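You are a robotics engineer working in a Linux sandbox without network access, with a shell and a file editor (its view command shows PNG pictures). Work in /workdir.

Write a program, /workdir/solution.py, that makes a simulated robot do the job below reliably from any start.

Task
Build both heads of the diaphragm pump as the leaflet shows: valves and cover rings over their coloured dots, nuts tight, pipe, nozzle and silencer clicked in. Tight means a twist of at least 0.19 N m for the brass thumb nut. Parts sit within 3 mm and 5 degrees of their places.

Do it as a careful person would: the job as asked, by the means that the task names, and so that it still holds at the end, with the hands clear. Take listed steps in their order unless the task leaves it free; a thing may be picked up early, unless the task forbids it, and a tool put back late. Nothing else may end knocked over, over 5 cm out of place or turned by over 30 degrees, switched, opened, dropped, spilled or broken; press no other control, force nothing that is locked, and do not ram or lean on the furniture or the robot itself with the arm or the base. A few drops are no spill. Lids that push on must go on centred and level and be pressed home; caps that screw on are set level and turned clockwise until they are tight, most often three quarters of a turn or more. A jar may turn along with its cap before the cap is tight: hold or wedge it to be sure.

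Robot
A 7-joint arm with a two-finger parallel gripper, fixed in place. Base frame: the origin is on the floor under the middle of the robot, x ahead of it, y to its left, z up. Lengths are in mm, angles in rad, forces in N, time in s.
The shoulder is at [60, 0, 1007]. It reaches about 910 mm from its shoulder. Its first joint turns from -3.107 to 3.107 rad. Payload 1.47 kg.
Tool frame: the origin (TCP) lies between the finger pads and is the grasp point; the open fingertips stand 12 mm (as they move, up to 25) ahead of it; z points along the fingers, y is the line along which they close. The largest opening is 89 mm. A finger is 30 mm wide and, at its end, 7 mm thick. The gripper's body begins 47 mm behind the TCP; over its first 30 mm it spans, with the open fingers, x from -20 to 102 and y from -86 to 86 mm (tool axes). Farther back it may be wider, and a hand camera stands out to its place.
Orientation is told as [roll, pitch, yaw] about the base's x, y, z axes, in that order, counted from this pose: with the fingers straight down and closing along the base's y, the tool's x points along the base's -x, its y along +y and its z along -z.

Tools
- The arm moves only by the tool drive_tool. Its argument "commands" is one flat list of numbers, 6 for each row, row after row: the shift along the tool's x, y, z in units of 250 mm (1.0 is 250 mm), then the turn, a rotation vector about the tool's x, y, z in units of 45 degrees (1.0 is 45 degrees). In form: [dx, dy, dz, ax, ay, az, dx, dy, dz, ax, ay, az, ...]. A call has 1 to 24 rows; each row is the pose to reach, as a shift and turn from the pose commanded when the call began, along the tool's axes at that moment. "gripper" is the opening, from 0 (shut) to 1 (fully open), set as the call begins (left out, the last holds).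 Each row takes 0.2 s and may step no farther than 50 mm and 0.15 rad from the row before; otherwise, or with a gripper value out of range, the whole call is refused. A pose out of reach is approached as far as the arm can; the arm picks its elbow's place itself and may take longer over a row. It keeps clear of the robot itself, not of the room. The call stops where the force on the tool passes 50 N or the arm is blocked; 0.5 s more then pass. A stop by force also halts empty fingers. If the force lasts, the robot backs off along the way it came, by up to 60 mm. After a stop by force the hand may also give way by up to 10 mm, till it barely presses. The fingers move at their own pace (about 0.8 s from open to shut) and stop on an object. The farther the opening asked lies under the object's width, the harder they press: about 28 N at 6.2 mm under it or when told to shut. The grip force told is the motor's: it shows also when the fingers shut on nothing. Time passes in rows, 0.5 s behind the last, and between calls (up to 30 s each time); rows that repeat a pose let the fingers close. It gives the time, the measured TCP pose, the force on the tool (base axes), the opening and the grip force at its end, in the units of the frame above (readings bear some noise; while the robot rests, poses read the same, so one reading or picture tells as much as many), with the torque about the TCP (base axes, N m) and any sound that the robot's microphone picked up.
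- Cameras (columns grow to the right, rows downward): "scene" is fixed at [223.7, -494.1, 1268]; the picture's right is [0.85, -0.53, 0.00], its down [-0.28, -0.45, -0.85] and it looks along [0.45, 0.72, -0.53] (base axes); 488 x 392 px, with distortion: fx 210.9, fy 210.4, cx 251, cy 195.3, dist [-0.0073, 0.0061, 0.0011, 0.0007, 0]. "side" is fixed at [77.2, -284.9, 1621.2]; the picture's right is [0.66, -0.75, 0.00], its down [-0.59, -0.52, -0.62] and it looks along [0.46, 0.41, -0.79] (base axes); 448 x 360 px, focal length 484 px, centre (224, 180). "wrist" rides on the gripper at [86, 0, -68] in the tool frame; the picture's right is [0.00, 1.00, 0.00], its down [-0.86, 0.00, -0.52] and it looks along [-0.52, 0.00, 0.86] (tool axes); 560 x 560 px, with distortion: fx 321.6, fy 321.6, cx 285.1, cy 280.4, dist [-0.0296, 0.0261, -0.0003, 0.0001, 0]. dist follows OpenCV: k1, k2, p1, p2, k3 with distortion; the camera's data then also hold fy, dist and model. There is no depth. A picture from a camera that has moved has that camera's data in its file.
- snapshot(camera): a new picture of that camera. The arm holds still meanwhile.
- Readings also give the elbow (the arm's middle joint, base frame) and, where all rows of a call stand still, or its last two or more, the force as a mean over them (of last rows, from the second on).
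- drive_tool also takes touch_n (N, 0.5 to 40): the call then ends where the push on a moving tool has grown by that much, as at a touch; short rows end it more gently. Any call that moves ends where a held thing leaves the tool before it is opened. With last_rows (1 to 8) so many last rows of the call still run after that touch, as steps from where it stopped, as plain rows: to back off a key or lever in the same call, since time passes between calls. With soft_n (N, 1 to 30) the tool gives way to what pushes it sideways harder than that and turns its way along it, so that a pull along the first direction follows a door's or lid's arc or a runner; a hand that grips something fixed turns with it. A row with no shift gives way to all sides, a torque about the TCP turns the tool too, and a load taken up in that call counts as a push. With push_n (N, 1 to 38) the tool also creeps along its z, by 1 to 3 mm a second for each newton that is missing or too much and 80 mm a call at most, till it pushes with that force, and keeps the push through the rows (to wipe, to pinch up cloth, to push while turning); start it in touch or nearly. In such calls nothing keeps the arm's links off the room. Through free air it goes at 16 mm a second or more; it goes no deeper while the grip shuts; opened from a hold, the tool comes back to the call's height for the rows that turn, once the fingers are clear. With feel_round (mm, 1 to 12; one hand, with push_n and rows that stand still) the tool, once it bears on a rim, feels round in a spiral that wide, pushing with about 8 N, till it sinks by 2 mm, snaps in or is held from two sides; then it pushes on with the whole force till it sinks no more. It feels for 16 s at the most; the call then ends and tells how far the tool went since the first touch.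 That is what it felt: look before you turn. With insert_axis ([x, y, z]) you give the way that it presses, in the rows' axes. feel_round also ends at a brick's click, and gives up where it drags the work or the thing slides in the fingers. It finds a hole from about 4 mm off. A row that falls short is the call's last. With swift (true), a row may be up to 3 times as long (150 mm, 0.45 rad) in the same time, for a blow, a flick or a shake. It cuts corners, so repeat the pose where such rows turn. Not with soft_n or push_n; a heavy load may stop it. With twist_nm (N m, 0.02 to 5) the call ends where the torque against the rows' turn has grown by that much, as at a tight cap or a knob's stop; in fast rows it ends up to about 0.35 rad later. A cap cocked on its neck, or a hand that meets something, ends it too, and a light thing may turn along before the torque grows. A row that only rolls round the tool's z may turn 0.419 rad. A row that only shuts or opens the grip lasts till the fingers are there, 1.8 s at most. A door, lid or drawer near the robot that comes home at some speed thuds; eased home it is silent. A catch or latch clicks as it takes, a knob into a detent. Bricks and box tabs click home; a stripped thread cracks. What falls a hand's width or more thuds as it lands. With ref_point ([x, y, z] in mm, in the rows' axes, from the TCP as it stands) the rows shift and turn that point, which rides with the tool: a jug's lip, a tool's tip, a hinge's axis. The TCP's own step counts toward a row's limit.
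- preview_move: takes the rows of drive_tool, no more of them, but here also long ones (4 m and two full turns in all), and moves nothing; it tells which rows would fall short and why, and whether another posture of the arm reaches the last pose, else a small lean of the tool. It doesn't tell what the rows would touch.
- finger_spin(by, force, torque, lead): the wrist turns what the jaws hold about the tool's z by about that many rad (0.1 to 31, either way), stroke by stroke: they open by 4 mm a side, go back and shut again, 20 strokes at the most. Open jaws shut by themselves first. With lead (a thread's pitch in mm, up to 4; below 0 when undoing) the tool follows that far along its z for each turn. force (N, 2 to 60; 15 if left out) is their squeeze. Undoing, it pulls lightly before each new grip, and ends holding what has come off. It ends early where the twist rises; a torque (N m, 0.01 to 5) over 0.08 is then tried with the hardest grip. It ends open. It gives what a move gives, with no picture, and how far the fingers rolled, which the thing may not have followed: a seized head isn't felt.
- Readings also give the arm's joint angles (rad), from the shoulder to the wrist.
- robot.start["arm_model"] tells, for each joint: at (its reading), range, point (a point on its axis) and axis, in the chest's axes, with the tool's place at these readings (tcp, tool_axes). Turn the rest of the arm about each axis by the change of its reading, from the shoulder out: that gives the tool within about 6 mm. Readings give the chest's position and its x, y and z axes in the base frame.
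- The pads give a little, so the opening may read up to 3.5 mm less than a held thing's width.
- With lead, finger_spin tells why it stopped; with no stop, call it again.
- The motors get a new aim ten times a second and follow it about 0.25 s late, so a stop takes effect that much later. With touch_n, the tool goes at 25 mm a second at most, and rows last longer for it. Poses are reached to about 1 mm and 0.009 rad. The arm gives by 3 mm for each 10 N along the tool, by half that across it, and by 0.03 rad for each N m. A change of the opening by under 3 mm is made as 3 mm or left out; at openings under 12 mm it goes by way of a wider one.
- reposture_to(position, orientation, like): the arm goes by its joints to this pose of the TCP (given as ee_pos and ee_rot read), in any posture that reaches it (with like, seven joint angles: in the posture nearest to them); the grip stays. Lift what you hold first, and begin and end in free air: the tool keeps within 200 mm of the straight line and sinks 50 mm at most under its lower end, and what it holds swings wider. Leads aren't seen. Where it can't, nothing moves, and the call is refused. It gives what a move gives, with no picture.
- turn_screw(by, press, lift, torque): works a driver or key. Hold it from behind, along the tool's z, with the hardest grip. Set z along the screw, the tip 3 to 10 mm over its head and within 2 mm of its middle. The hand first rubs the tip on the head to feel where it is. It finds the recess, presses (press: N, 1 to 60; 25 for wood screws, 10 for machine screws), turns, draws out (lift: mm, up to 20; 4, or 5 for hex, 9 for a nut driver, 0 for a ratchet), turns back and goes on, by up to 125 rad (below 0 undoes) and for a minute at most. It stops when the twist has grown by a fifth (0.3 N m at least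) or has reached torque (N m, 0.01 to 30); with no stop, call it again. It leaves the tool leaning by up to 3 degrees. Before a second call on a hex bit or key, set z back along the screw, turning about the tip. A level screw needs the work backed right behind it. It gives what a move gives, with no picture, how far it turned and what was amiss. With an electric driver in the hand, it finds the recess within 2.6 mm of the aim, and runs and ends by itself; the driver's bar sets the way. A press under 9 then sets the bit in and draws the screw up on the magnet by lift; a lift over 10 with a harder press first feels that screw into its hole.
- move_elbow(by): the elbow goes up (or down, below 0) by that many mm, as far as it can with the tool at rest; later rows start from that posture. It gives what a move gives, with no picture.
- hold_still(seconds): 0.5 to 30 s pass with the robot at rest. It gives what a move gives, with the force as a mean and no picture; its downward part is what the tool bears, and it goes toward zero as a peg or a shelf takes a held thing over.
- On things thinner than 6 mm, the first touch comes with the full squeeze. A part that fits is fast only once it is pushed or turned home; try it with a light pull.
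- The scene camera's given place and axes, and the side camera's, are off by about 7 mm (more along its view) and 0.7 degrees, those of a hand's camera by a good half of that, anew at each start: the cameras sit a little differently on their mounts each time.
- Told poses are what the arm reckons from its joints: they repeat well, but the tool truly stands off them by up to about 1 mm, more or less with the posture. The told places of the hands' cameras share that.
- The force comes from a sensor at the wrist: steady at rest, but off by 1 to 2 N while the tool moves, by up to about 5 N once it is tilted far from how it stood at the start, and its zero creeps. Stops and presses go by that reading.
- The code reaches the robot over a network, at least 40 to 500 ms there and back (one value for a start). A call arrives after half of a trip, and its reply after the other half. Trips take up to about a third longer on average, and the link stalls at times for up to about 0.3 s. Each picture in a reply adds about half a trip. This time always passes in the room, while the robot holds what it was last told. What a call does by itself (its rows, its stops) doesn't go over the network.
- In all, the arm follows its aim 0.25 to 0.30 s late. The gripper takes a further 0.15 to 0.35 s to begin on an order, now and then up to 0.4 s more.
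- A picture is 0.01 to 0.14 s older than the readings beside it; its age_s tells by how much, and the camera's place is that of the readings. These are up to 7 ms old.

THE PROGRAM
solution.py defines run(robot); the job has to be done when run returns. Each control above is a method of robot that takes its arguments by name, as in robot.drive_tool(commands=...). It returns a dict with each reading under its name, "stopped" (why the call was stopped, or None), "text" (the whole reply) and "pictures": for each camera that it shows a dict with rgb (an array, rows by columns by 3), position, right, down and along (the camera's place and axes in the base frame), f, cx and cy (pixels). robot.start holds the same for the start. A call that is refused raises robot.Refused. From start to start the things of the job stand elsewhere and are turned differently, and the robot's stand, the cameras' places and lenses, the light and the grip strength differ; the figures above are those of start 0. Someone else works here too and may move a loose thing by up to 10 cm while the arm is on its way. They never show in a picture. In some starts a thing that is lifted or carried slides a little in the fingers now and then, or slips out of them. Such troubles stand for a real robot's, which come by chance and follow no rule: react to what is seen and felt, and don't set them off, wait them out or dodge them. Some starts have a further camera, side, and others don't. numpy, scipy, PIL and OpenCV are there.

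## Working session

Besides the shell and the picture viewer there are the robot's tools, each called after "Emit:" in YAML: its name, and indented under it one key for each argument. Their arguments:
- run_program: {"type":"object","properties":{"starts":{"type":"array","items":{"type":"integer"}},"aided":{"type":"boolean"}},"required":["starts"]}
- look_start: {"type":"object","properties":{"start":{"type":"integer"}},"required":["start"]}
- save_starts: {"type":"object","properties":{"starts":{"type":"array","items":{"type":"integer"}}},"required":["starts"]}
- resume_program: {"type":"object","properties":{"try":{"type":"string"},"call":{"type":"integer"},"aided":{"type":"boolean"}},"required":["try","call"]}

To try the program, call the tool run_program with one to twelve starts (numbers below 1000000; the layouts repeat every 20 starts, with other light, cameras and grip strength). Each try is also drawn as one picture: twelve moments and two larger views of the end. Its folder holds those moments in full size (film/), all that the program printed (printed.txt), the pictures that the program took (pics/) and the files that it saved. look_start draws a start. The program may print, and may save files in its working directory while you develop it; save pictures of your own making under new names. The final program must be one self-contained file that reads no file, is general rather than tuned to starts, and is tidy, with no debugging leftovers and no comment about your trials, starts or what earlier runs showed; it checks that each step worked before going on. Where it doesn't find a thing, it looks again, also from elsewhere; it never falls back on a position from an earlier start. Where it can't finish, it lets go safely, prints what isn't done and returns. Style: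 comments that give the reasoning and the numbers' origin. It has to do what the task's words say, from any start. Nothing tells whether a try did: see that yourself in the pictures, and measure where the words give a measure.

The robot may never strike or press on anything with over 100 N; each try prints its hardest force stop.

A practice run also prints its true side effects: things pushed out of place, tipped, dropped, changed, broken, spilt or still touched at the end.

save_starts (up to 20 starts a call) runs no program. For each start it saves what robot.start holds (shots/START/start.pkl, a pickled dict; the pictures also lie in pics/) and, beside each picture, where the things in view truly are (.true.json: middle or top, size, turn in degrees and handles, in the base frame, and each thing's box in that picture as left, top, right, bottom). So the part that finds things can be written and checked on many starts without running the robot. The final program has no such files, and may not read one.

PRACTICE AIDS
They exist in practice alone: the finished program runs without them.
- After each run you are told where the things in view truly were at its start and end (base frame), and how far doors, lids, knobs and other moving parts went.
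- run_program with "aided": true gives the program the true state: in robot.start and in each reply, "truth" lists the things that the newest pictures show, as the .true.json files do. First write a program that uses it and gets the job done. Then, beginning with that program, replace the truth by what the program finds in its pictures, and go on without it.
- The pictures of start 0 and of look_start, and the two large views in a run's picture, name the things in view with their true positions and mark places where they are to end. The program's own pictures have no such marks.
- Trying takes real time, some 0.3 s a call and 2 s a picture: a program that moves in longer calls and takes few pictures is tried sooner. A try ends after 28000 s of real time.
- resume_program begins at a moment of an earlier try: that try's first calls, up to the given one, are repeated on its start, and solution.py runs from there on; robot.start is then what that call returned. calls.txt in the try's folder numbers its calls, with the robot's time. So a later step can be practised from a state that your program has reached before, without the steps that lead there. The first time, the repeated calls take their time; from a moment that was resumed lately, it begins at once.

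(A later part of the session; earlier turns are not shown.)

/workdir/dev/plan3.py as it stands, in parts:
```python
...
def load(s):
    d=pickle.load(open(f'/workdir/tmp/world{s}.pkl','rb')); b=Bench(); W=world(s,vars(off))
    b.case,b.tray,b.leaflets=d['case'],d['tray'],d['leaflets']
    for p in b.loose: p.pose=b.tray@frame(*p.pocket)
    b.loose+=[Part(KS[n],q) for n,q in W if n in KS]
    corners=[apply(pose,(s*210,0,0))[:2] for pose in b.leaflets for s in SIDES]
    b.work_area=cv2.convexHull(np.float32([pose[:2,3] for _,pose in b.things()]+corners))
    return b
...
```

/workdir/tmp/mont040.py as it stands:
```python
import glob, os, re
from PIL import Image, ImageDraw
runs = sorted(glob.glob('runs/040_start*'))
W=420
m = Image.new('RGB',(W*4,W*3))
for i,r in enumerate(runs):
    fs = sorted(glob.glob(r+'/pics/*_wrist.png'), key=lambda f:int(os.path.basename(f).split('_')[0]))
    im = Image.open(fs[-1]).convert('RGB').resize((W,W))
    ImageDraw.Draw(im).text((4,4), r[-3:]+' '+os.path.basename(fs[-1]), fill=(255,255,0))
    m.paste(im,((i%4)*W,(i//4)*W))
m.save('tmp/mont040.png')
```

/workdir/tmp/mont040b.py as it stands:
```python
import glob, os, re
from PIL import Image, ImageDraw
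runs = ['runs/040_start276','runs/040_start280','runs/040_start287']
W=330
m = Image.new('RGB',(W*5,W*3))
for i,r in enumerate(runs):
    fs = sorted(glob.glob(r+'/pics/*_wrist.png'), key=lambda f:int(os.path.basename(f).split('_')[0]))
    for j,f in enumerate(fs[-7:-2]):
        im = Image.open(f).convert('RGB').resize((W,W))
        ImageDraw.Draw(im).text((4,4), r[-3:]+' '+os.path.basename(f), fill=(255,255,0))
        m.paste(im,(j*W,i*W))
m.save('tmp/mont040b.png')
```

View /workdir/tmp/mont043.png

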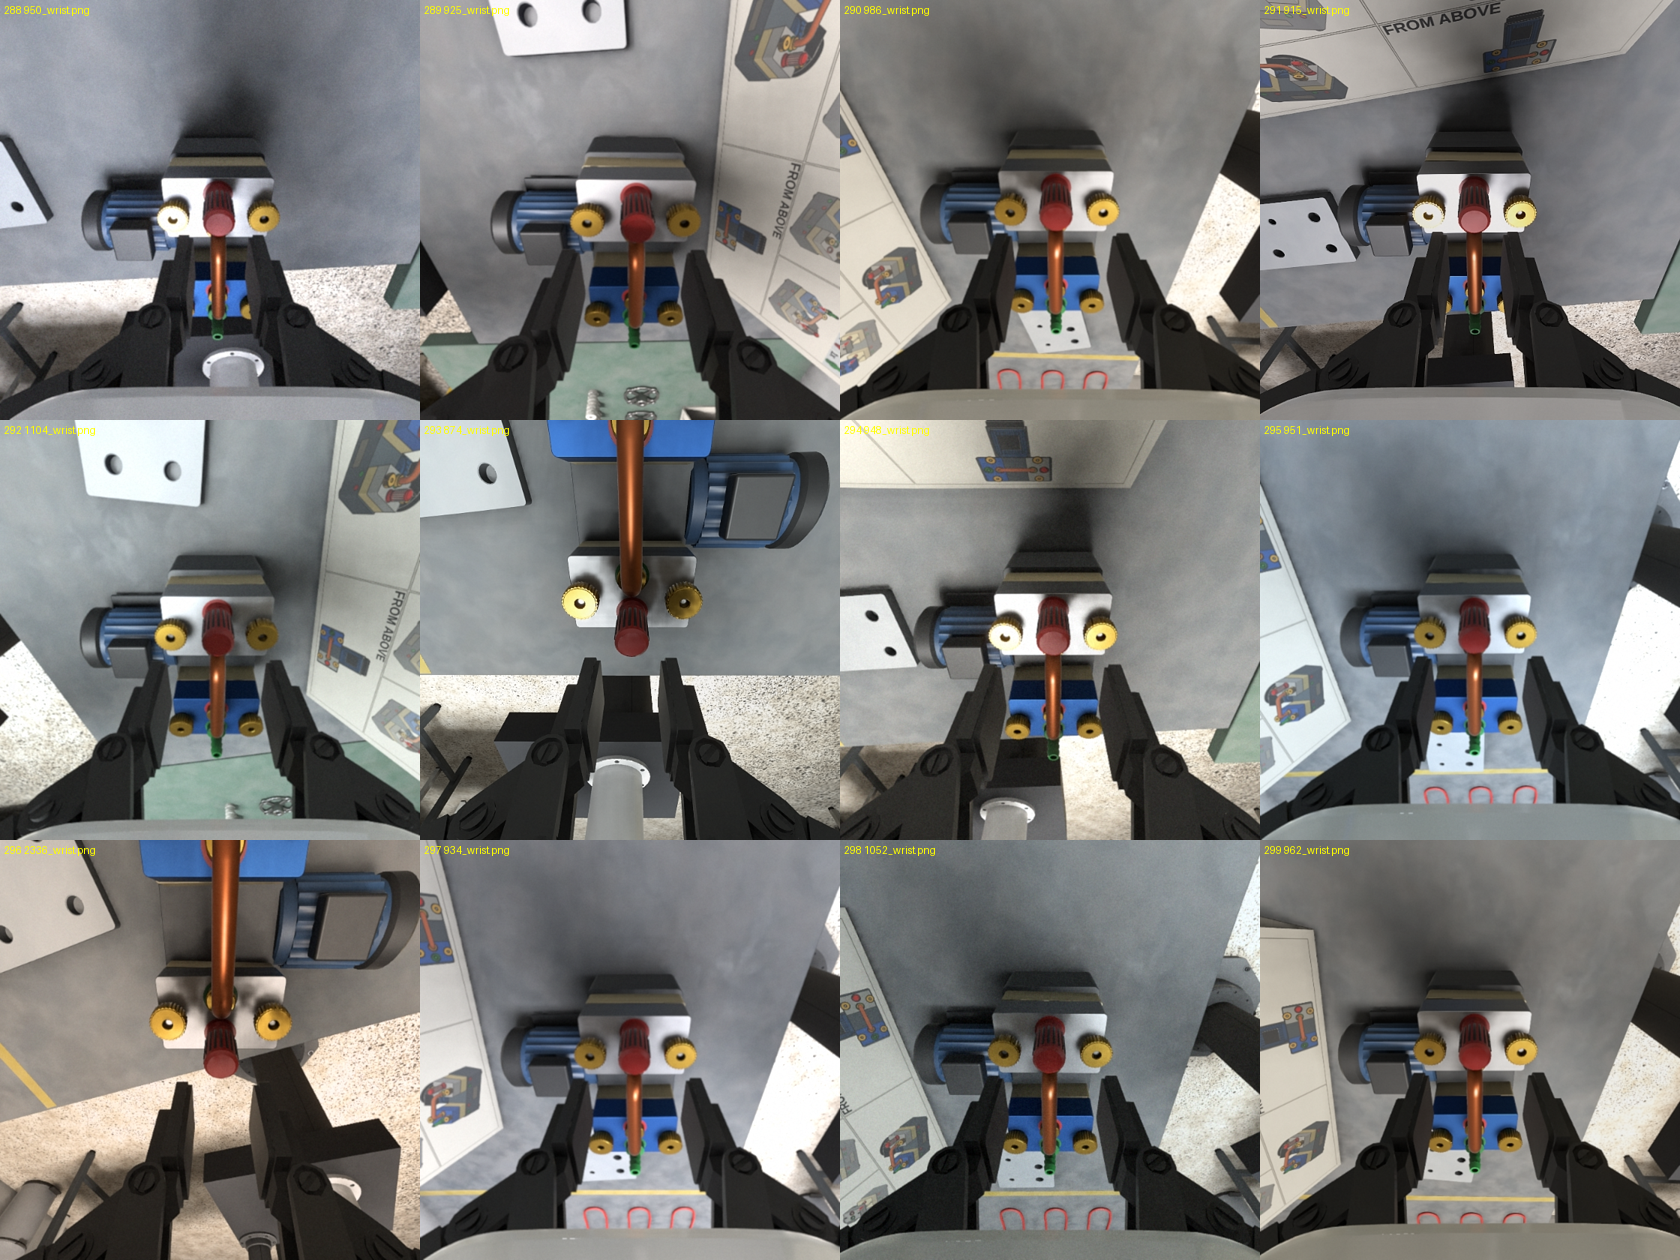

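View /workdir/runs/043_start296/film.png

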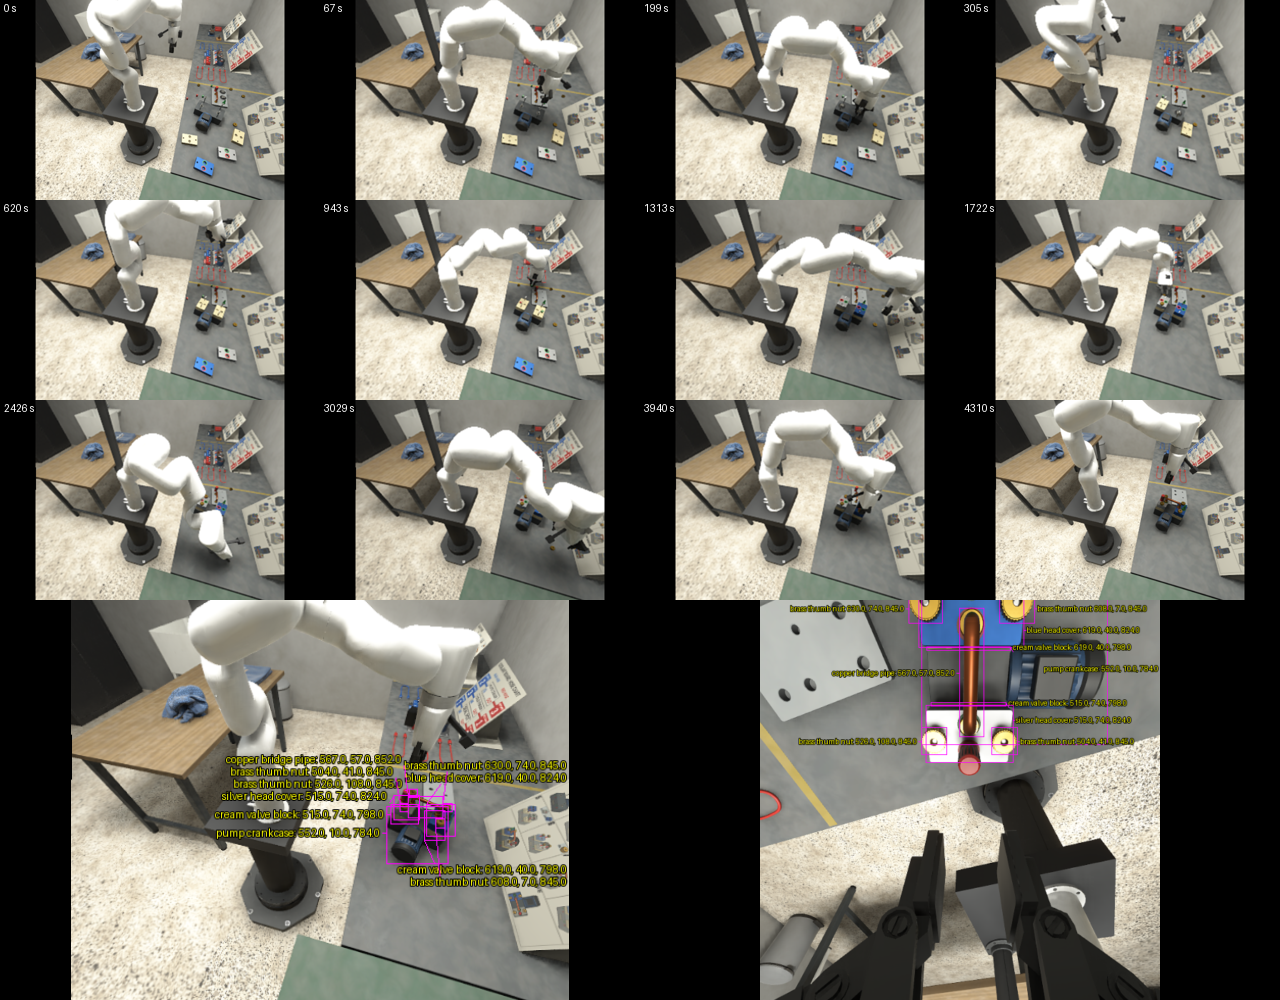

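```bash
cd /workdir && sed -e "s#runs = .*#runs = ['runs/043_start293','runs/043_start296']#; s/mont040b/mont043b/; s/W\*3))/W*2))/; s/fs\[-7:-2\]/fs[-9:-4]/" tmp/mont040b.py > tmp/mont043b.py && python3 tmp/mont043b.py
```

```text
(no output)
```

View /workdir/tmp/mont043b.png

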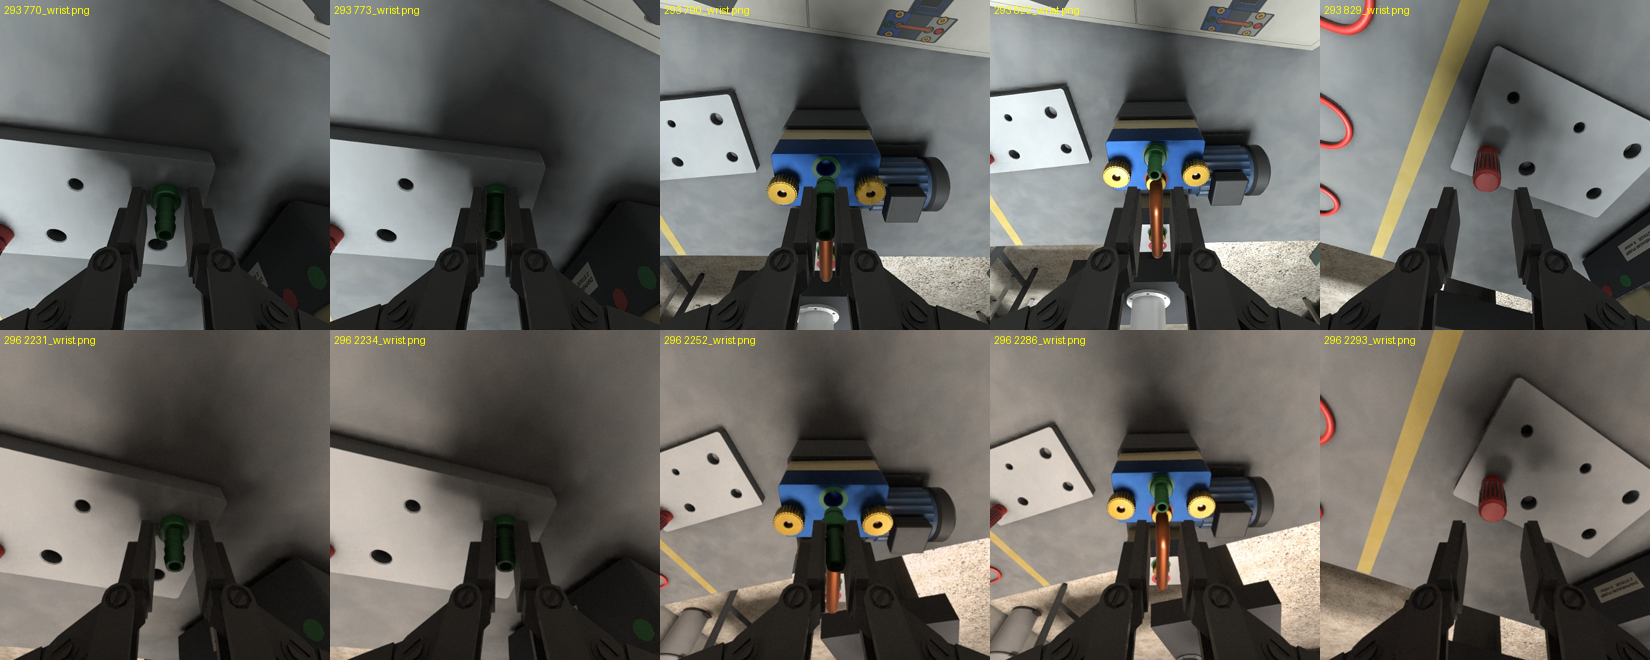

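Emit:
run_program:
  starts: [300,301,302,303,304,305,306,307]

```text
start 300: the program ran to its end; ended at 1944 s after 858 calls; force stops 0; side effects: none; picture: runs/044_start300/film.png
truly, at the start (base frame, mm): pump crankcase middle [574.0, 88.0, 784.0], turned -117.0 degrees; black diaphragm middle [592.0, 447.0, 736.0], turned -79.0 degrees; cream valve block middle [450.0, -75.0, 732.0], turned -90.0 degrees; green check valve middle [694.0, 314.0, 730.0], turned -173.0 degrees; red check valve middle [681.0, 260.0, 730.0], turned 150.0 degrees; blue head cover middle [630.0, -175.0, 734.0], turned -85.0 degrees; black diaphragm middle [603.0, 384.0, 736.0], turned -79.0 degrees; cream valve block middle [491.0, -172.0, 732.0], turned -17.0 degrees; green check valve middle [386.0, 187.0, 730.0], turned 161.0 degrees; red check valve middle [470.0, 352.0, 730.0], turned 2.0 degrees; silver head cover middle [580.0, -75.0, 734.0], turned -90.0 degrees; brass thumb nut middle [379.0, 10.0, 727.0], turned -87.0 degrees; brass thumb nut middle [495.0, 534.0, 727.0], turned 54.0 degrees; brass thumb nut middle [468.0, 289.0, 727.0], turned 30.0 degrees; brass thumb nut middle [745.0, 449.0, 727.0], turned 21.0 degrees; copper bridge pipe middle [553.0, 355.0, 751.0], turned -79.0 degrees
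truly, at the end (base frame, mm): pump crankcase middle [574.0, 88.0, 784.0], turned -117.0 degrees; black diaphragm middle [554.0, 159.0, 785.0], turned -139.0 degrees; cream valve block middle [504.0, 61.0, 798.0], turned -116.0 degrees; green check valve middle [511.0, 74.0, 811.0], turned -151.0 degrees; red check valve middle [498.0, 49.0, 811.0], turned 104.0 degrees; blue head cover middle [554.0, 159.0, 824.0], turned -117.0 degrees; black diaphragm middle [504.0, 61.0, 785.0], turned -109.0 degrees; cream valve block middle [554.0, 159.0, 798.0], turned 64.0 degrees; green check valve middle [560.0, 172.0, 811.0], turned 97.0 degrees; red check valve middle [548.0, 147.0, 811.0], turned 28.0 degrees; silver head cover middle [505.0, 61.0, 824.0], turned -117.0 degrees; brass thumb nut middle [472.0, 77.0, 845.0], turned -115.0 degrees; brass thumb nut middle [585.0, 143.0, 845.0], turned 8.0 degrees; brass thumb nut middle [536.0, 45.0, 845.0], turned -13.0 degrees; brass thumb nut middle [522.0, 175.0, 845.0], turned 28.0 degrees; copper bridge pipe middle [529.0, 110.0, 852.0], turned -117.0 degrees

start 301: the program ran to its end; ended at 2913 s after 1249 calls; force stops 0; side effects: none; picture: runs/044_start301/film.png
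truly, at the start (base frame, mm): pump crankcase middle [461.0, -58.0, 784.0], turned 10.0 degrees; black diaphragm middle [528.0, 257.0, 736.0], turned -90.0 degrees; cream valve block middle [323.0, -260.0, 732.0], turned 5.0 degrees; green check valve middle [405.0, 187.0, 730.0], turned -120.0 degrees; red check valve middle [351.0, 87.0, 730.0], turned -10.0 degrees; blue head cover middle [492.0, -326.0, 734.0], turned -111.0 degrees; black diaphragm middle [528.0, 193.0, 736.0], turned -90.0 degrees; cream valve block middle [304.0, -88.0, 732.0], turned 178.0 degrees; green check valve middle [337.0, 188.0, 730.0], turned 90.0 degrees; red check valve middle [287.0, -8.0, 730.0], turned -11.0 degrees; silver head cover middle [477.0, -224.0, 734.0], turned -97.0 degrees; brass thumb nut middle [654.0, 244.0, 727.0], turned 161.0 degrees; brass thumb nut middle [608.0, 150.0, 727.0], turned -106.0 degrees; brass thumb nut middle [401.0, 251.0, 727.0], turned -159.0 degrees; brass thumb nut middle [297.0, 168.0, 727.0], turned -117.0 degrees; copper bridge pipe middle [473.0, 174.0, 751.0], turned -90.0 degrees
truly, at the end (base frame, mm): pump crankcase middle [461.0, -58.0, 784.0], turned 10.0 degrees; black diaphragm middle [524.0, -98.0, 785.0], turned 167.0 degrees; cream valve block middle [524.0, -99.0, 798.0], turned 9.0 degrees; green check valve middle [511.0, -101.0, 811.0], turned 126.0 degrees; red check valve middle [429.0, -114.0, 811.0], turned -106.0 degrees; blue head cover middle [416.0, -117.0, 824.0], turned 10.0 degrees; black diaphragm middle [415.0, -116.0, 785.0], turned -163.0 degrees; cream valve block middle [415.0, -116.0, 798.0], turned -169.0 degrees; green check valve middle [402.0, -119.0, 811.0], turned 63.0 degrees; red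 check valve middle [538.0, -96.0, 811.0], turned -68.0 degrees; silver head cover middle [524.0, -98.0, 824.0], turned 10.0 degrees; brass thumb nut middle [530.0, -133.0, 845.0], turned 113.0 degrees; brass thumb nut middle [410.0, -82.0, 845.0], turned -146.0 degrees; brass thumb nut middle [518.0, -63.0, 845.0], turned 171.0 degrees; brass thumb nut middle [421.0, -152.0, 845.0], turned 174.0 degrees; copper bridge pipe middle [470.0, -107.0, 851.0], turned -170.0 degrees
Trouble: the silver cover is no longer where it was seen. Looking again.
Trouble: the part slipped out of the fingers. Looking again.
Trouble: the part slipped out of the fingers. Looking again.

start 302: the program ran to its end; ended at 2426 s after 1116 calls; force stops 0; side effects: none; picture: runs/044_start302/film.png
truly, at the start (base frame, mm): pump crankcase middle [539.0, -12.0, 784.0], turned -91.0 degrees; black diaphragm middle [585.0, 286.0, 736.0], turned -89.0 degrees; cream valve block middle [379.0, -194.0, 732.0], turned -83.0 degrees; green check valve middle [333.0, 65.0, 730.0], turned 31.0 degrees; red check valve middle [372.0, 219.0, 730.0], turned -4.0 degrees; blue head cover middle [584.0, -328.0, 734.0], turned -119.0 degrees; black diaphragm middle [586.0, 222.0, 736.0], turned -89.0 degrees; cream valve block middle [406.0, -287.0, 732.0], turned 78.0 degrees; green check valve middle [314.0, -22.0, 730.0], turned 5.0 degrees; red check valve middle [388.0, 71.0, 730.0], turned -48.0 degrees; silver head cover middle [524.0, -218.0, 734.0], turned -75.0 degrees; brass thumb nut middle [358.0, 137.0, 727.0], turned 26.0 degrees; brass thumb nut middle [373.0, 262.0, 727.0], turned -121.0 degrees; brass thumb nut middle [368.0, -47.0, 727.0], turned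 170.0 degrees; brass thumb nut middle [411.0, -111.0, 727.0], turned -18.0 degrees; copper bridge pipe middle [532.0, 202.0, 751.0], turned -89.0 degrees
truly, at the end (base frame, mm): pump crankcase middle [539.0, -12.0, 784.0], turned -91.0 degrees; black diaphragm middle [489.0, 43.0, 785.0], turned -113.0 degrees; cream valve block middle [490.0, 43.0, 798.0], turned -90.0 degrees; green check valve middle [488.0, -53.0, 811.0], turned 10.0 degrees; red check valve middle [488.0, -81.0, 811.0], turned -168.0 degrees; blue head cover middle [490.0, 43.0, 824.0], turned -91.0 degrees; black diaphragm middle [488.0, -67.0, 785.0], turned -98.0 degrees; cream valve block middle [488.0, -68.0, 798.0], turned 89.0 degrees; green check valve middle [490.0, 57.0, 811.0], turned 101.0 degrees; red check valve middle [490.0, 29.0, 811.0], turned -57.0 degrees; silver head cover middle [488.0, -67.0, 824.0], turned -91.0 degrees; brass thumb nut middle [523.0, -67.0, 845.0], turned -16.0 degrees; brass thumb nut middle [525.0, 43.0, 845.0], turned -163.0 degrees; brass thumb nut middle [454.0, 44.0, 845.0], turned -74.0 degrees; brass thumb nut middle [452.0, -66.0, 845.0], turned -49.0 degrees; copper bridge pipe middle [489.0, -12.0, 852.0], turned 89.0 degrees
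Trouble: the part slipped out of the fingers. Looking again.
Trouble: the part slipped out of the fingers. Looking again.

start 303: the program ran to its end; ended at 3134 s after 1533 calls; force stops 0; side effects: none; picture: runs/044_start303/film.png
truly, at the start (base frame, mm): pump crankcase middle [560.0, 13.0, 784.0], turned -90.0 degrees; black diaphragm middle [561.0, 365.0, 736.0], turned -90.0 degrees; cream valve block middle [394.0, 68.0, 732.0], turned 152.0 degrees; green check valve middle [391.0, 228.0, 730.0], turned -106.0 degrees; red check valve middle [433.0, 249.0, 730.0], turned -25.0 degrees; blue head cover middle [470.0, -244.0, 734.0], turned -95.0 degrees; black diaphragm middle [560.0, 301.0, 736.0], turned -90.0 degrees; cream valve block middle [418.0, -133.0, 732.0], turned -72.0 degrees; green check valve middle [640.0, 206.0, 730.0], turned -163.0 degrees; red check valve middle [744.0, 346.0, 730.0], turned 86.0 degrees; silver head cover middle [549.0, -149.0, 734.0], turned -78.0 degrees; brass thumb nut middle [453.0, 158.0, 727.0], turned -122.0 degrees; brass thumb nut middle [541.0, 442.0, 727.0], turned 24.0 degrees; brass thumb nut middle [339.0, 389.0, 727.0], turned -138.0 degrees; brass thumb nut middle [541.0, 166.0, 727.0], turned -79.0 degrees; copper bridge pipe middle [505.0, 282.0, 751.0], turned -90.0 degrees
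truly, at the end (base frame, mm): pump crankcase middle [560.0, 13.0, 784.0], turned -90.0 degrees; black diaphragm middle [509.0, -42.0, 785.0], turned -157.0 degrees; cream valve block middle [510.0, -42.0, 798.0], turned 88.0 degrees; green check valve middle [511.0, 82.0, 811.0], turned -144.0 degrees; red check valve middle [510.0, 54.0, 811.0], turned 87.0 degrees; blue head cover middle [511.0, 68.0, 824.0], turned -90.0 degrees; black diaphragm middle [510.0, 68.0, 785.0], turned -83.0 degrees; cream valve block middle [510.0, 69.0, 798.0], turned -91.0 degrees; green check valve middle [510.0, -28.0, 811.0], turned 174.0 degrees; red check valve middle [510.0, -56.0, 811.0], turned -33.0 degrees; silver head cover middle [510.0, -42.0, 824.0], turned -90.0 degrees; brass thumb nut middle [546.0, 68.0, 845.0], turned 130.0 degrees; brass thumb nut middle [545.0, -42.0, 845.0], turned 109.0 degrees; brass thumb nut middle [475.0, 69.0, 845.0], turned 163.0 degrees; brass thumb nut middle [474.0, -41.0, 845.0], turned 172.0 degrees; copper bridge pipe middle [510.0, 13.0, 852.0], turned -90.0 degrees
Trouble: the part slipped out of the fingers. Looking again.
Trouble: the part slipped out of the fingers. Looking again.
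Trouble: the part slipped out of the fingers. Looking again.
Trouble: the thumb nut is no longer where it was seen. Looking again.

start 304: the program ran to its end; ended at 4104 s after 1867 calls; force stops 1, the hardest at 50 N; side effects: none; picture: runs/044_start304/film.png
truly, at the start (base frame, mm): pump crankcase middle [500.0, 50.0, 784.0], turned -90.0 degrees; black diaphragm middle [492.0, 369.0, 736.0], turned -83.0 degrees; cream valve block middle [328.0, -31.0, 732.0], turned -116.0 degrees; green check valve middle [289.0, 355.0, 730.0], turned -134.0 degrees; red check valve middle [293.0, 235.0, 730.0], turned -2.0 degrees; blue head cover middle [508.0, -207.0, 734.0], turned -97.0 degrees; black diaphragm middle [499.0, 305.0, 736.0], turned -83.0 degrees; cream valve block middle [358.0, -210.0, 732.0], turned 112.0 degrees; green check valve middle [299.0, 191.0, 730.0], turned 104.0 degrees; red check valve middle [654.0, 417.0, 730.0], turned 38.0 degrees; silver head cover middle [475.0, -107.0, 734.0], turned -103.0 degrees; brass thumb nut middle [281.0, 85.0, 727.0], turned 88.0 degrees; brass thumb nut middle [420.0, 171.0, 727.0], turned -144.0 degrees; brass thumb nut middle [467.0, 473.0, 727.0], turned -56.0 degrees; brass thumb nut middle [366.0, 261.0, 727.0], turned -28.0 degrees; copper bridge pipe middle [447.0, 280.0, 751.0], turned -83.0 degrees
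truly, at the end (base frame, mm): pump crankcase middle [500.0, 50.0, 784.0], turned -90.0 degrees; black diaphragm middle [450.0, 105.0, 785.0], turned -113.0 degrees; cream valve block middle [450.0, -5.0, 798.0], turned -91.0 degrees; green check valve middle [450.0, 119.0, 811.0], turned -100.0 degrees; red check valve middle [450.0, 91.0, 811.0], turned 147.0 degrees; blue head cover middle [450.0, 105.0, 824.0], turned -89.0 degrees; black diaphragm middle [450.0, -5.0, 785.0], turned -98.0 degrees; cream valve block middle [450.0, 105.0, 798.0], turned 91.0 degrees; green check valve middle [450.0, 9.0, 811.0], turned 36.0 degrees; red check valve middle [450.0, -19.0, 811.0], turned -98.0 degrees; silver head cover middle [450.0, -5.0, 824.0], turned -90.0 degrees; brass thumb nut middle [486.0, -5.0, 845.0], turned 36.0 degrees; brass thumb nut middle [485.0, 105.0, 845.0], turned 132.0 degrees; brass thumb nut middle [414.0, 105.0, 845.0], turned -104.0 degrees; brass thumb nut middle [415.0, -5.0, 845.0], turned -83.0 degrees; copper bridge pipe middle [451.0, 50.0, 852.0], turned -90.0 degrees
Trouble: the valve block is no longer where it was seen. Looking again.
Trouble: the part slipped out of the fingers. Looking again.
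Trouble: the part slipped out of the fingers. Looking again.
Trouble: the part slipped out of the fingers. Looking again.
Trouble: the part slipped out of the fingers. Looking again.
Trouble: the part slipped out of the fingers. Looking again.

start 305: the program ran to its end; ended at 2073 s after 857 calls; force stops 0; side effects: none; picture: runs/044_start305/film.png
truly, at the start (base frame, mm): pump crankcase middle [600.0, 65.0, 784.0], turned -90.0 degrees; black diaphragm middle [651.0, 381.0, 736.0], turned -92.0 degrees; cream valve block middle [424.0, -47.0, 732.0], turned 142.0 degrees; green check valve middle [502.0, 244.0, 730.0], turned -130.0 degrees; red check valve middle [460.0, 51.0, 730.0], turned -105.0 degrees; blue head cover middle [601.0, -221.0, 734.0], turned -115.0 degrees; black diaphragm middle [649.0, 317.0, 736.0], turned -92.0 degrees; cream valve block middle [450.0, -169.0, 732.0], turned -61.0 degrees; green check valve middle [451.0, 337.0, 730.0], turned 27.0 degrees; red check valve middle [432.0, 104.0, 730.0], turned 113.0 degrees; silver head cover middle [608.0, -114.0, 734.0], turned -107.0 degrees; brass thumb nut middle [525.0, 193.0, 727.0], turned 147.0 degrees; brass thumb nut middle [486.0, 432.0, 727.0], turned 151.0 degrees; brass thumb nut middle [632.0, 464.0, 727.0], turned 151.0 degrees; brass thumb nut middle [404.0, 331.0, 727.0], turned 127.0 degrees; copper bridge pipe middle [594.0, 300.0, 751.0], turned -92.0 degrees
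truly, at the end (base frame, mm): pump crankcase middle [600.0, 65.0, 784.0], turned -90.0 degrees; black diaphragm middle [551.0, 10.0, 785.0], turned -112.0 degrees; cream valve block middle [550.0, 10.0, 798.0], turned 89.0 degrees; green check valve middle [550.0, 134.0, 811.0], turned -74.0 degrees; red check valve middle [551.0, -4.0, 811.0], turned -101.0 degrees; blue head cover middle [550.0, 120.0, 824.0], turned -90.0 degrees; black diaphragm middle [550.0, 120.0, 785.0], turned -82.0 degrees; cream valve block middle [550.0, 120.0, 798.0], turned -89.0 degrees; green check valve middle [551.0, 24.0, 811.0], turned 86.0 degrees; red check valve middle [550.0, 106.0, 811.0], turned 61.0 degrees; silver head cover middle [551.0, 10.0, 824.0], turned -90.0 degrees; brass thumb nut middle [514.0, 120.0, 845.0], turned 50.0 degrees; brass thumb nut middle [515.0, 10.0, 845.0], turned 95.0 degrees; brass thumb nut middle [585.0, 120.0, 845.0], turned 126.0 degrees; brass thumb nut middle [586.0, 10.0, 845.0], turned 63.0 degrees; copper bridge pipe middle [551.0, 65.0, 852.0], turned -90.0 degrees

start 306: the program ran to its end; ended at 2139 s after 950 calls; force stops 0; side effects: none; picture: runs/044_start306/film.png
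truly, at the start (base frame, mm): pump crankcase middle [602.0, -78.0, 784.0], turned -1.0 degrees; black diaphragm middle [640.0, 266.0, 736.0], turned -96.0 degrees; cream valve block middle [449.0, -204.0, 732.0], turned -82.0 degrees; green check valve middle [482.0, 88.0, 730.0], turned -125.0 degrees; red check valve middle [552.0, 333.0, 730.0], turned -22.0 degrees; blue head cover middle [621.0, -314.0, 734.0], turned -98.0 degrees; black diaphragm middle [633.0, 202.0, 736.0], turned -96.0 degrees; cream valve block middle [444.0, -331.0, 732.0], turned 147.0 degrees; green check valve middle [408.0, -41.0, 730.0], turned 148.0 degrees; red check valve middle [479.0, -61.0, 730.0], turned -149.0 degrees; silver head cover middle [620.0, -233.0, 734.0], turned -85.0 degrees; brass thumb nut middle [473.0, 35.0, 727.0], turned 125.0 degrees; brass thumb nut middle [538.0, -239.0, 727.0], turned -81.0 degrees; brass thumb nut middle [435.0, -106.0, 727.0], turned -175.0 degrees; brass thumb nut middle [408.0, 102.0, 727.0], turned -119.0 degrees; copper bridge pipe middle [576.0, 189.0, 751.0], turned -96.0 degrees
truly, at the end (base frame, mm): pump crankcase middle [602.0, -78.0, 784.0], turned -1.0 degrees; black diaphragm middle [656.0, -128.0, 785.0], turned 157.0 degrees; cream valve block middle [546.0, -128.0, 798.0], turned 0.0 degrees; blue head cover middle [546.0, -127.0, 824.0], turned 0.0 degrees; black diaphragm middle [546.0, -127.0, 785.0], turned -173.0 degrees; cream valve block middle [656.0, -129.0, 798.0], turned 179.0 degrees; silver head cover middle [657.0, -128.0, 824.0], turned -1.0 degrees; brass thumb nut middle [546.0, -92.0, 845.0], turned 105.0 degrees; brass thumb nut middle [656.0, -164.0, 845.0], turned -17.0 degrees; brass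 thumb nut middle [656.0, -93.0, 845.0], turned 125.0 degrees; brass thumb nut middle [546.0, -163.0, 845.0], turned -158.0 degrees; copper bridge pipe middle [601.0, -128.0, 852.0], turned 179.0 degrees; green inlet nozzle middle [532.0, -127.0, 849.0], turned -112.0 degrees; red exhaust silencer middle [671.0, -128.0, 854.0], turned -124.0 degrees; diaphragm pump leaflet middle [859.0, -34.0, 853.0], turned -76.0 degrees; grey parts holder middle [606.0, 207.0, 728.0], turned -96.0 degrees
Trouble: the silver cover is no longer where it was seen. Looking again.

start 307: the program ran to its end; ended at 2064 s after 911 calls; force stops 0; side effects: none; picture: runs/044_start307/film.png
truly, at the start (base frame, mm): pump crankcase middle [595.0, 77.0, 784.0], turned -101.0 degrees; black diaphragm middle [631.0, 441.0, 736.0], turned -94.0 degrees; cream valve block middle [443.0, -77.0, 732.0], turned -91.0 degrees; green check valve middle [511.0, 430.0, 730.0], turned 93.0 degrees; red check valve middle [620.0, 519.0, 730.0], turned 35.0 degrees; blue head cover middle [551.0, -152.0, 734.0], turned -82.0 degrees; black diaphragm middle [626.0, 377.0, 736.0], turned -94.0 degrees; cream valve block middle [435.0, -176.0, 732.0], turned 60.0 degrees; green check valve middle [376.0, 97.0, 730.0], turned -81.0 degrees; red check valve middle [431.0, 35.0, 730.0], turned -106.0 degrees; silver head cover middle [580.0, -75.0, 734.0], turned -90.0 degrees; brass thumb nut middle [469.0, 331.0, 727.0], turned 127.0 degrees; brass thumb nut middle [428.0, 123.0, 727.0], turned 58.0 degrees; brass thumb nut middle [579.0, 224.0, 727.0], turned 143.0 degrees; brass thumb nut middle [425.0, -9.0, 727.0], turned 40.0 degrees; copper bridge pipe middle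 [570.0, 361.0, 751.0], turned -94.0 degrees
truly, at the end (base frame, mm): pump crankcase middle [595.0, 77.0, 784.0], turned -101.0 degrees; black diaphragm middle [555.0, 141.0, 785.0], turned -124.0 degrees; cream valve block middle [535.0, 32.0, 798.0], turned -101.0 degrees; blue head cover middle [555.0, 141.0, 824.0], turned -102.0 degrees; black diaphragm middle [536.0, 33.0, 785.0], turned -93.0 degrees; cream valve block middle [556.0, 140.0, 798.0], turned 79.0 degrees; green check valve middle [558.0, 154.0, 811.0], turned -112.0 degrees; red check valve middle [533.0, 18.0, 811.0], turned -86.0 degrees; silver head cover middle [536.0, 32.0, 824.0], turned -101.0 degrees; brass thumb nut middle [521.0, 147.0, 845.0], turned 98.0 degrees; brass thumb nut middle [591.0, 134.0, 845.0], turned -106.0 degrees; brass thumb nut middle [570.0, 26.0, 845.0], turned 46.0 degrees; brass thumb nut middle [501.0, 39.0, 845.0], turned 42.0 degrees; copper bridge pipe middle [545.0, 87.0, 852.0], turned -100.0 degrees; green inlet nozzle middle [558.0, 154.0, 848.0], turned -41.0 degrees; red exhaust silencer middle [533.0, 19.0, 854.0], turned -56.0 degrees
```

```bash
cd /workdir && sed -e 's/040/044/g; s/W\*3))/W*2))/' tmp/mont040.py > tmp/mont044.py && python3 tmp/mont044.py && cat > tmp/mont044b.py <<'EOF'
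import glob, os
from PIL import Image, ImageDraw
W=260
m = Image.new('RGB',(W*7,W*4))
for i,(r,lo,hi) in enumerate((('runs/044_start306',0.36,0.56),('runs/044_start307',0.36,0.56))):
    fs = sorted(glob.glob(r+'/pics/*_wrist.png'), key=lambda f:int(os.path.basename(f).split('_')[0]))
    print(len(fs))
    import json
    sel=[f for f in fs if json.load(open(f[:-3]+'json'))['position'][2]>900 and json.load(open(f[:-3]+'json'))['position'][2]<990]
    print([os.path.basename(f)[:-10] for f in sel])
    for j,f in enumerate(sel[8:22]):
        im = Image.open(f).convert('RGB').crop((110,110,450,450)).resize((W,W))
        ImageDraw.Draw(im).text((4,4), r[-3:]+' '+os.path.basename(f), fill=(255,255,0))
        m.paste(im,((j%7)*W,(2*i+j//7)*W))
m.save('tmp/mont044b.png')
EOF
python3 tmp/mont044b.py; cat runs/04[34]_start*/printed.txt | sort | uniq -c; grep -l slipped runs/04[34]_start*/printed.txt | wc -l; md5sum solution.py runs/044_start307/solution.py
```

```text
123
['048', '142', '150', '190', '198', '228', '237', '266', '275', '303', '311', '345', '352', '383', '390', '430', '437', '470', '479', '528', '534', '540', '554', '587', '596', '630', '637', '647', '677', '683', '693', '722', '728', '738', '766', '773', '785', '819', '900', '958']
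116
['045', '128', '136', '171', '179', '211', '223', '258', '266', '293', '301', '333', '340', '376', '383', '450', '458', '486', '494', '525', '539', '598', '605', '615', '650', '656', '666', '696', '703', '713', '745', '752', '762', '786', '865', '943']
      1 Trouble: the blue cover is no longer where it was seen. Looking again.
      1 Trouble: the fingers missed the thumb nut. Looking again.
     21 Trouble: the part slipped out of the fingers. Looking again.
      1 Trouble: the red valve is no longer where it was seen. Looking again.
      2 Trouble: the silver cover is no longer where it was seen. Looking again.
      1 Trouble: the thumb nut is no longer where it was seen. Looking again.
      1 Trouble: the valve block is no longer where it was seen. Looking again.
6
06606edef4483d9c6583acda98d88086  solution.py
06606edef4483d9c6583acda98d88086  runs/044_start307/solution.py
```

View /workdir/tmp/mont044.png

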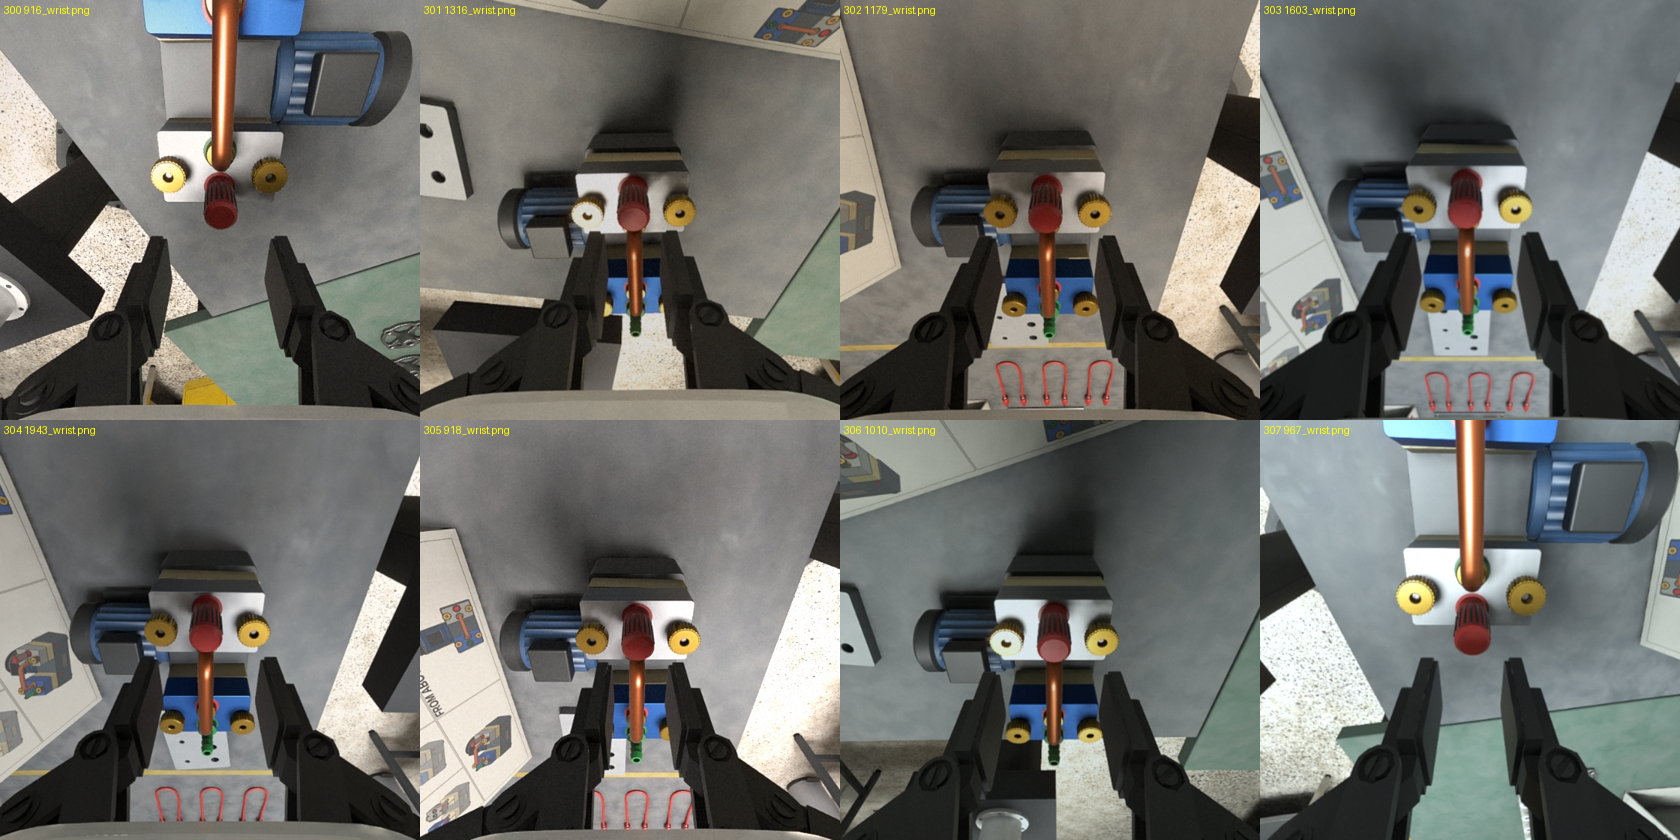

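View /workdir/tmp/mont044b.png

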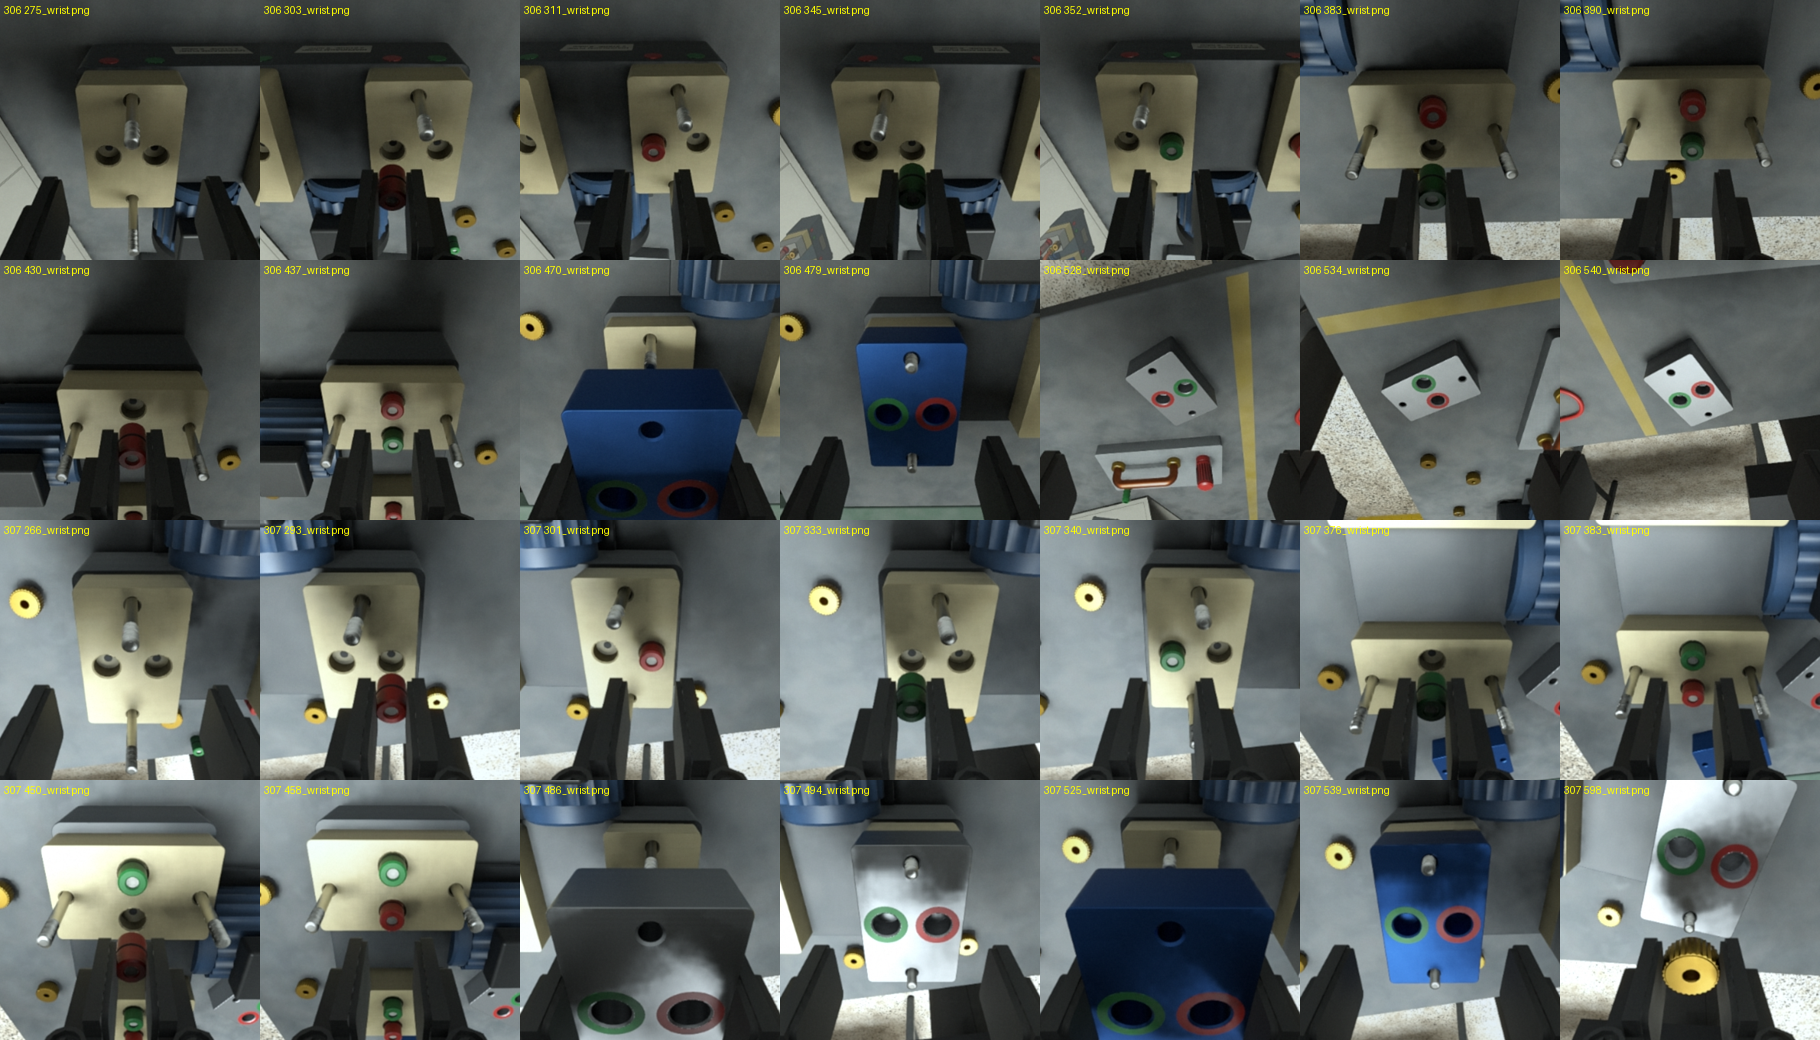

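```bash
cd /workdir && sed -e "s#runs = .*#runs = ['runs/044_start300']#; s/mont040b/mont044c/; s/W\*3))/W))/; s/fs\[-7:-2\]/fs[-9:-4]/" tmp/mont040b.py > tmp/mont044c.py && python3 tmp/mont044c.py; cmp solution.py tmp/final_043.py && echo same
```

```text
same
```

View /workdir/tmp/mont044c.png

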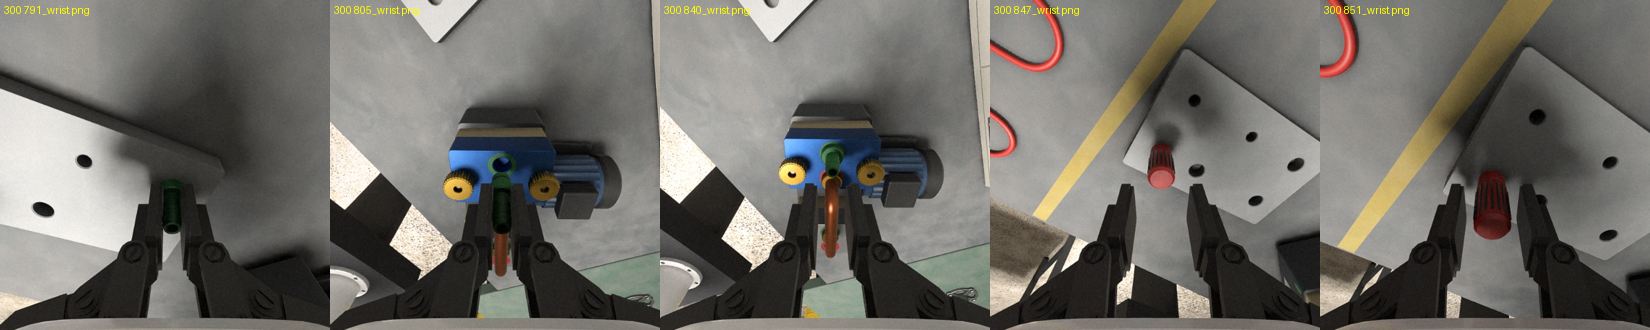

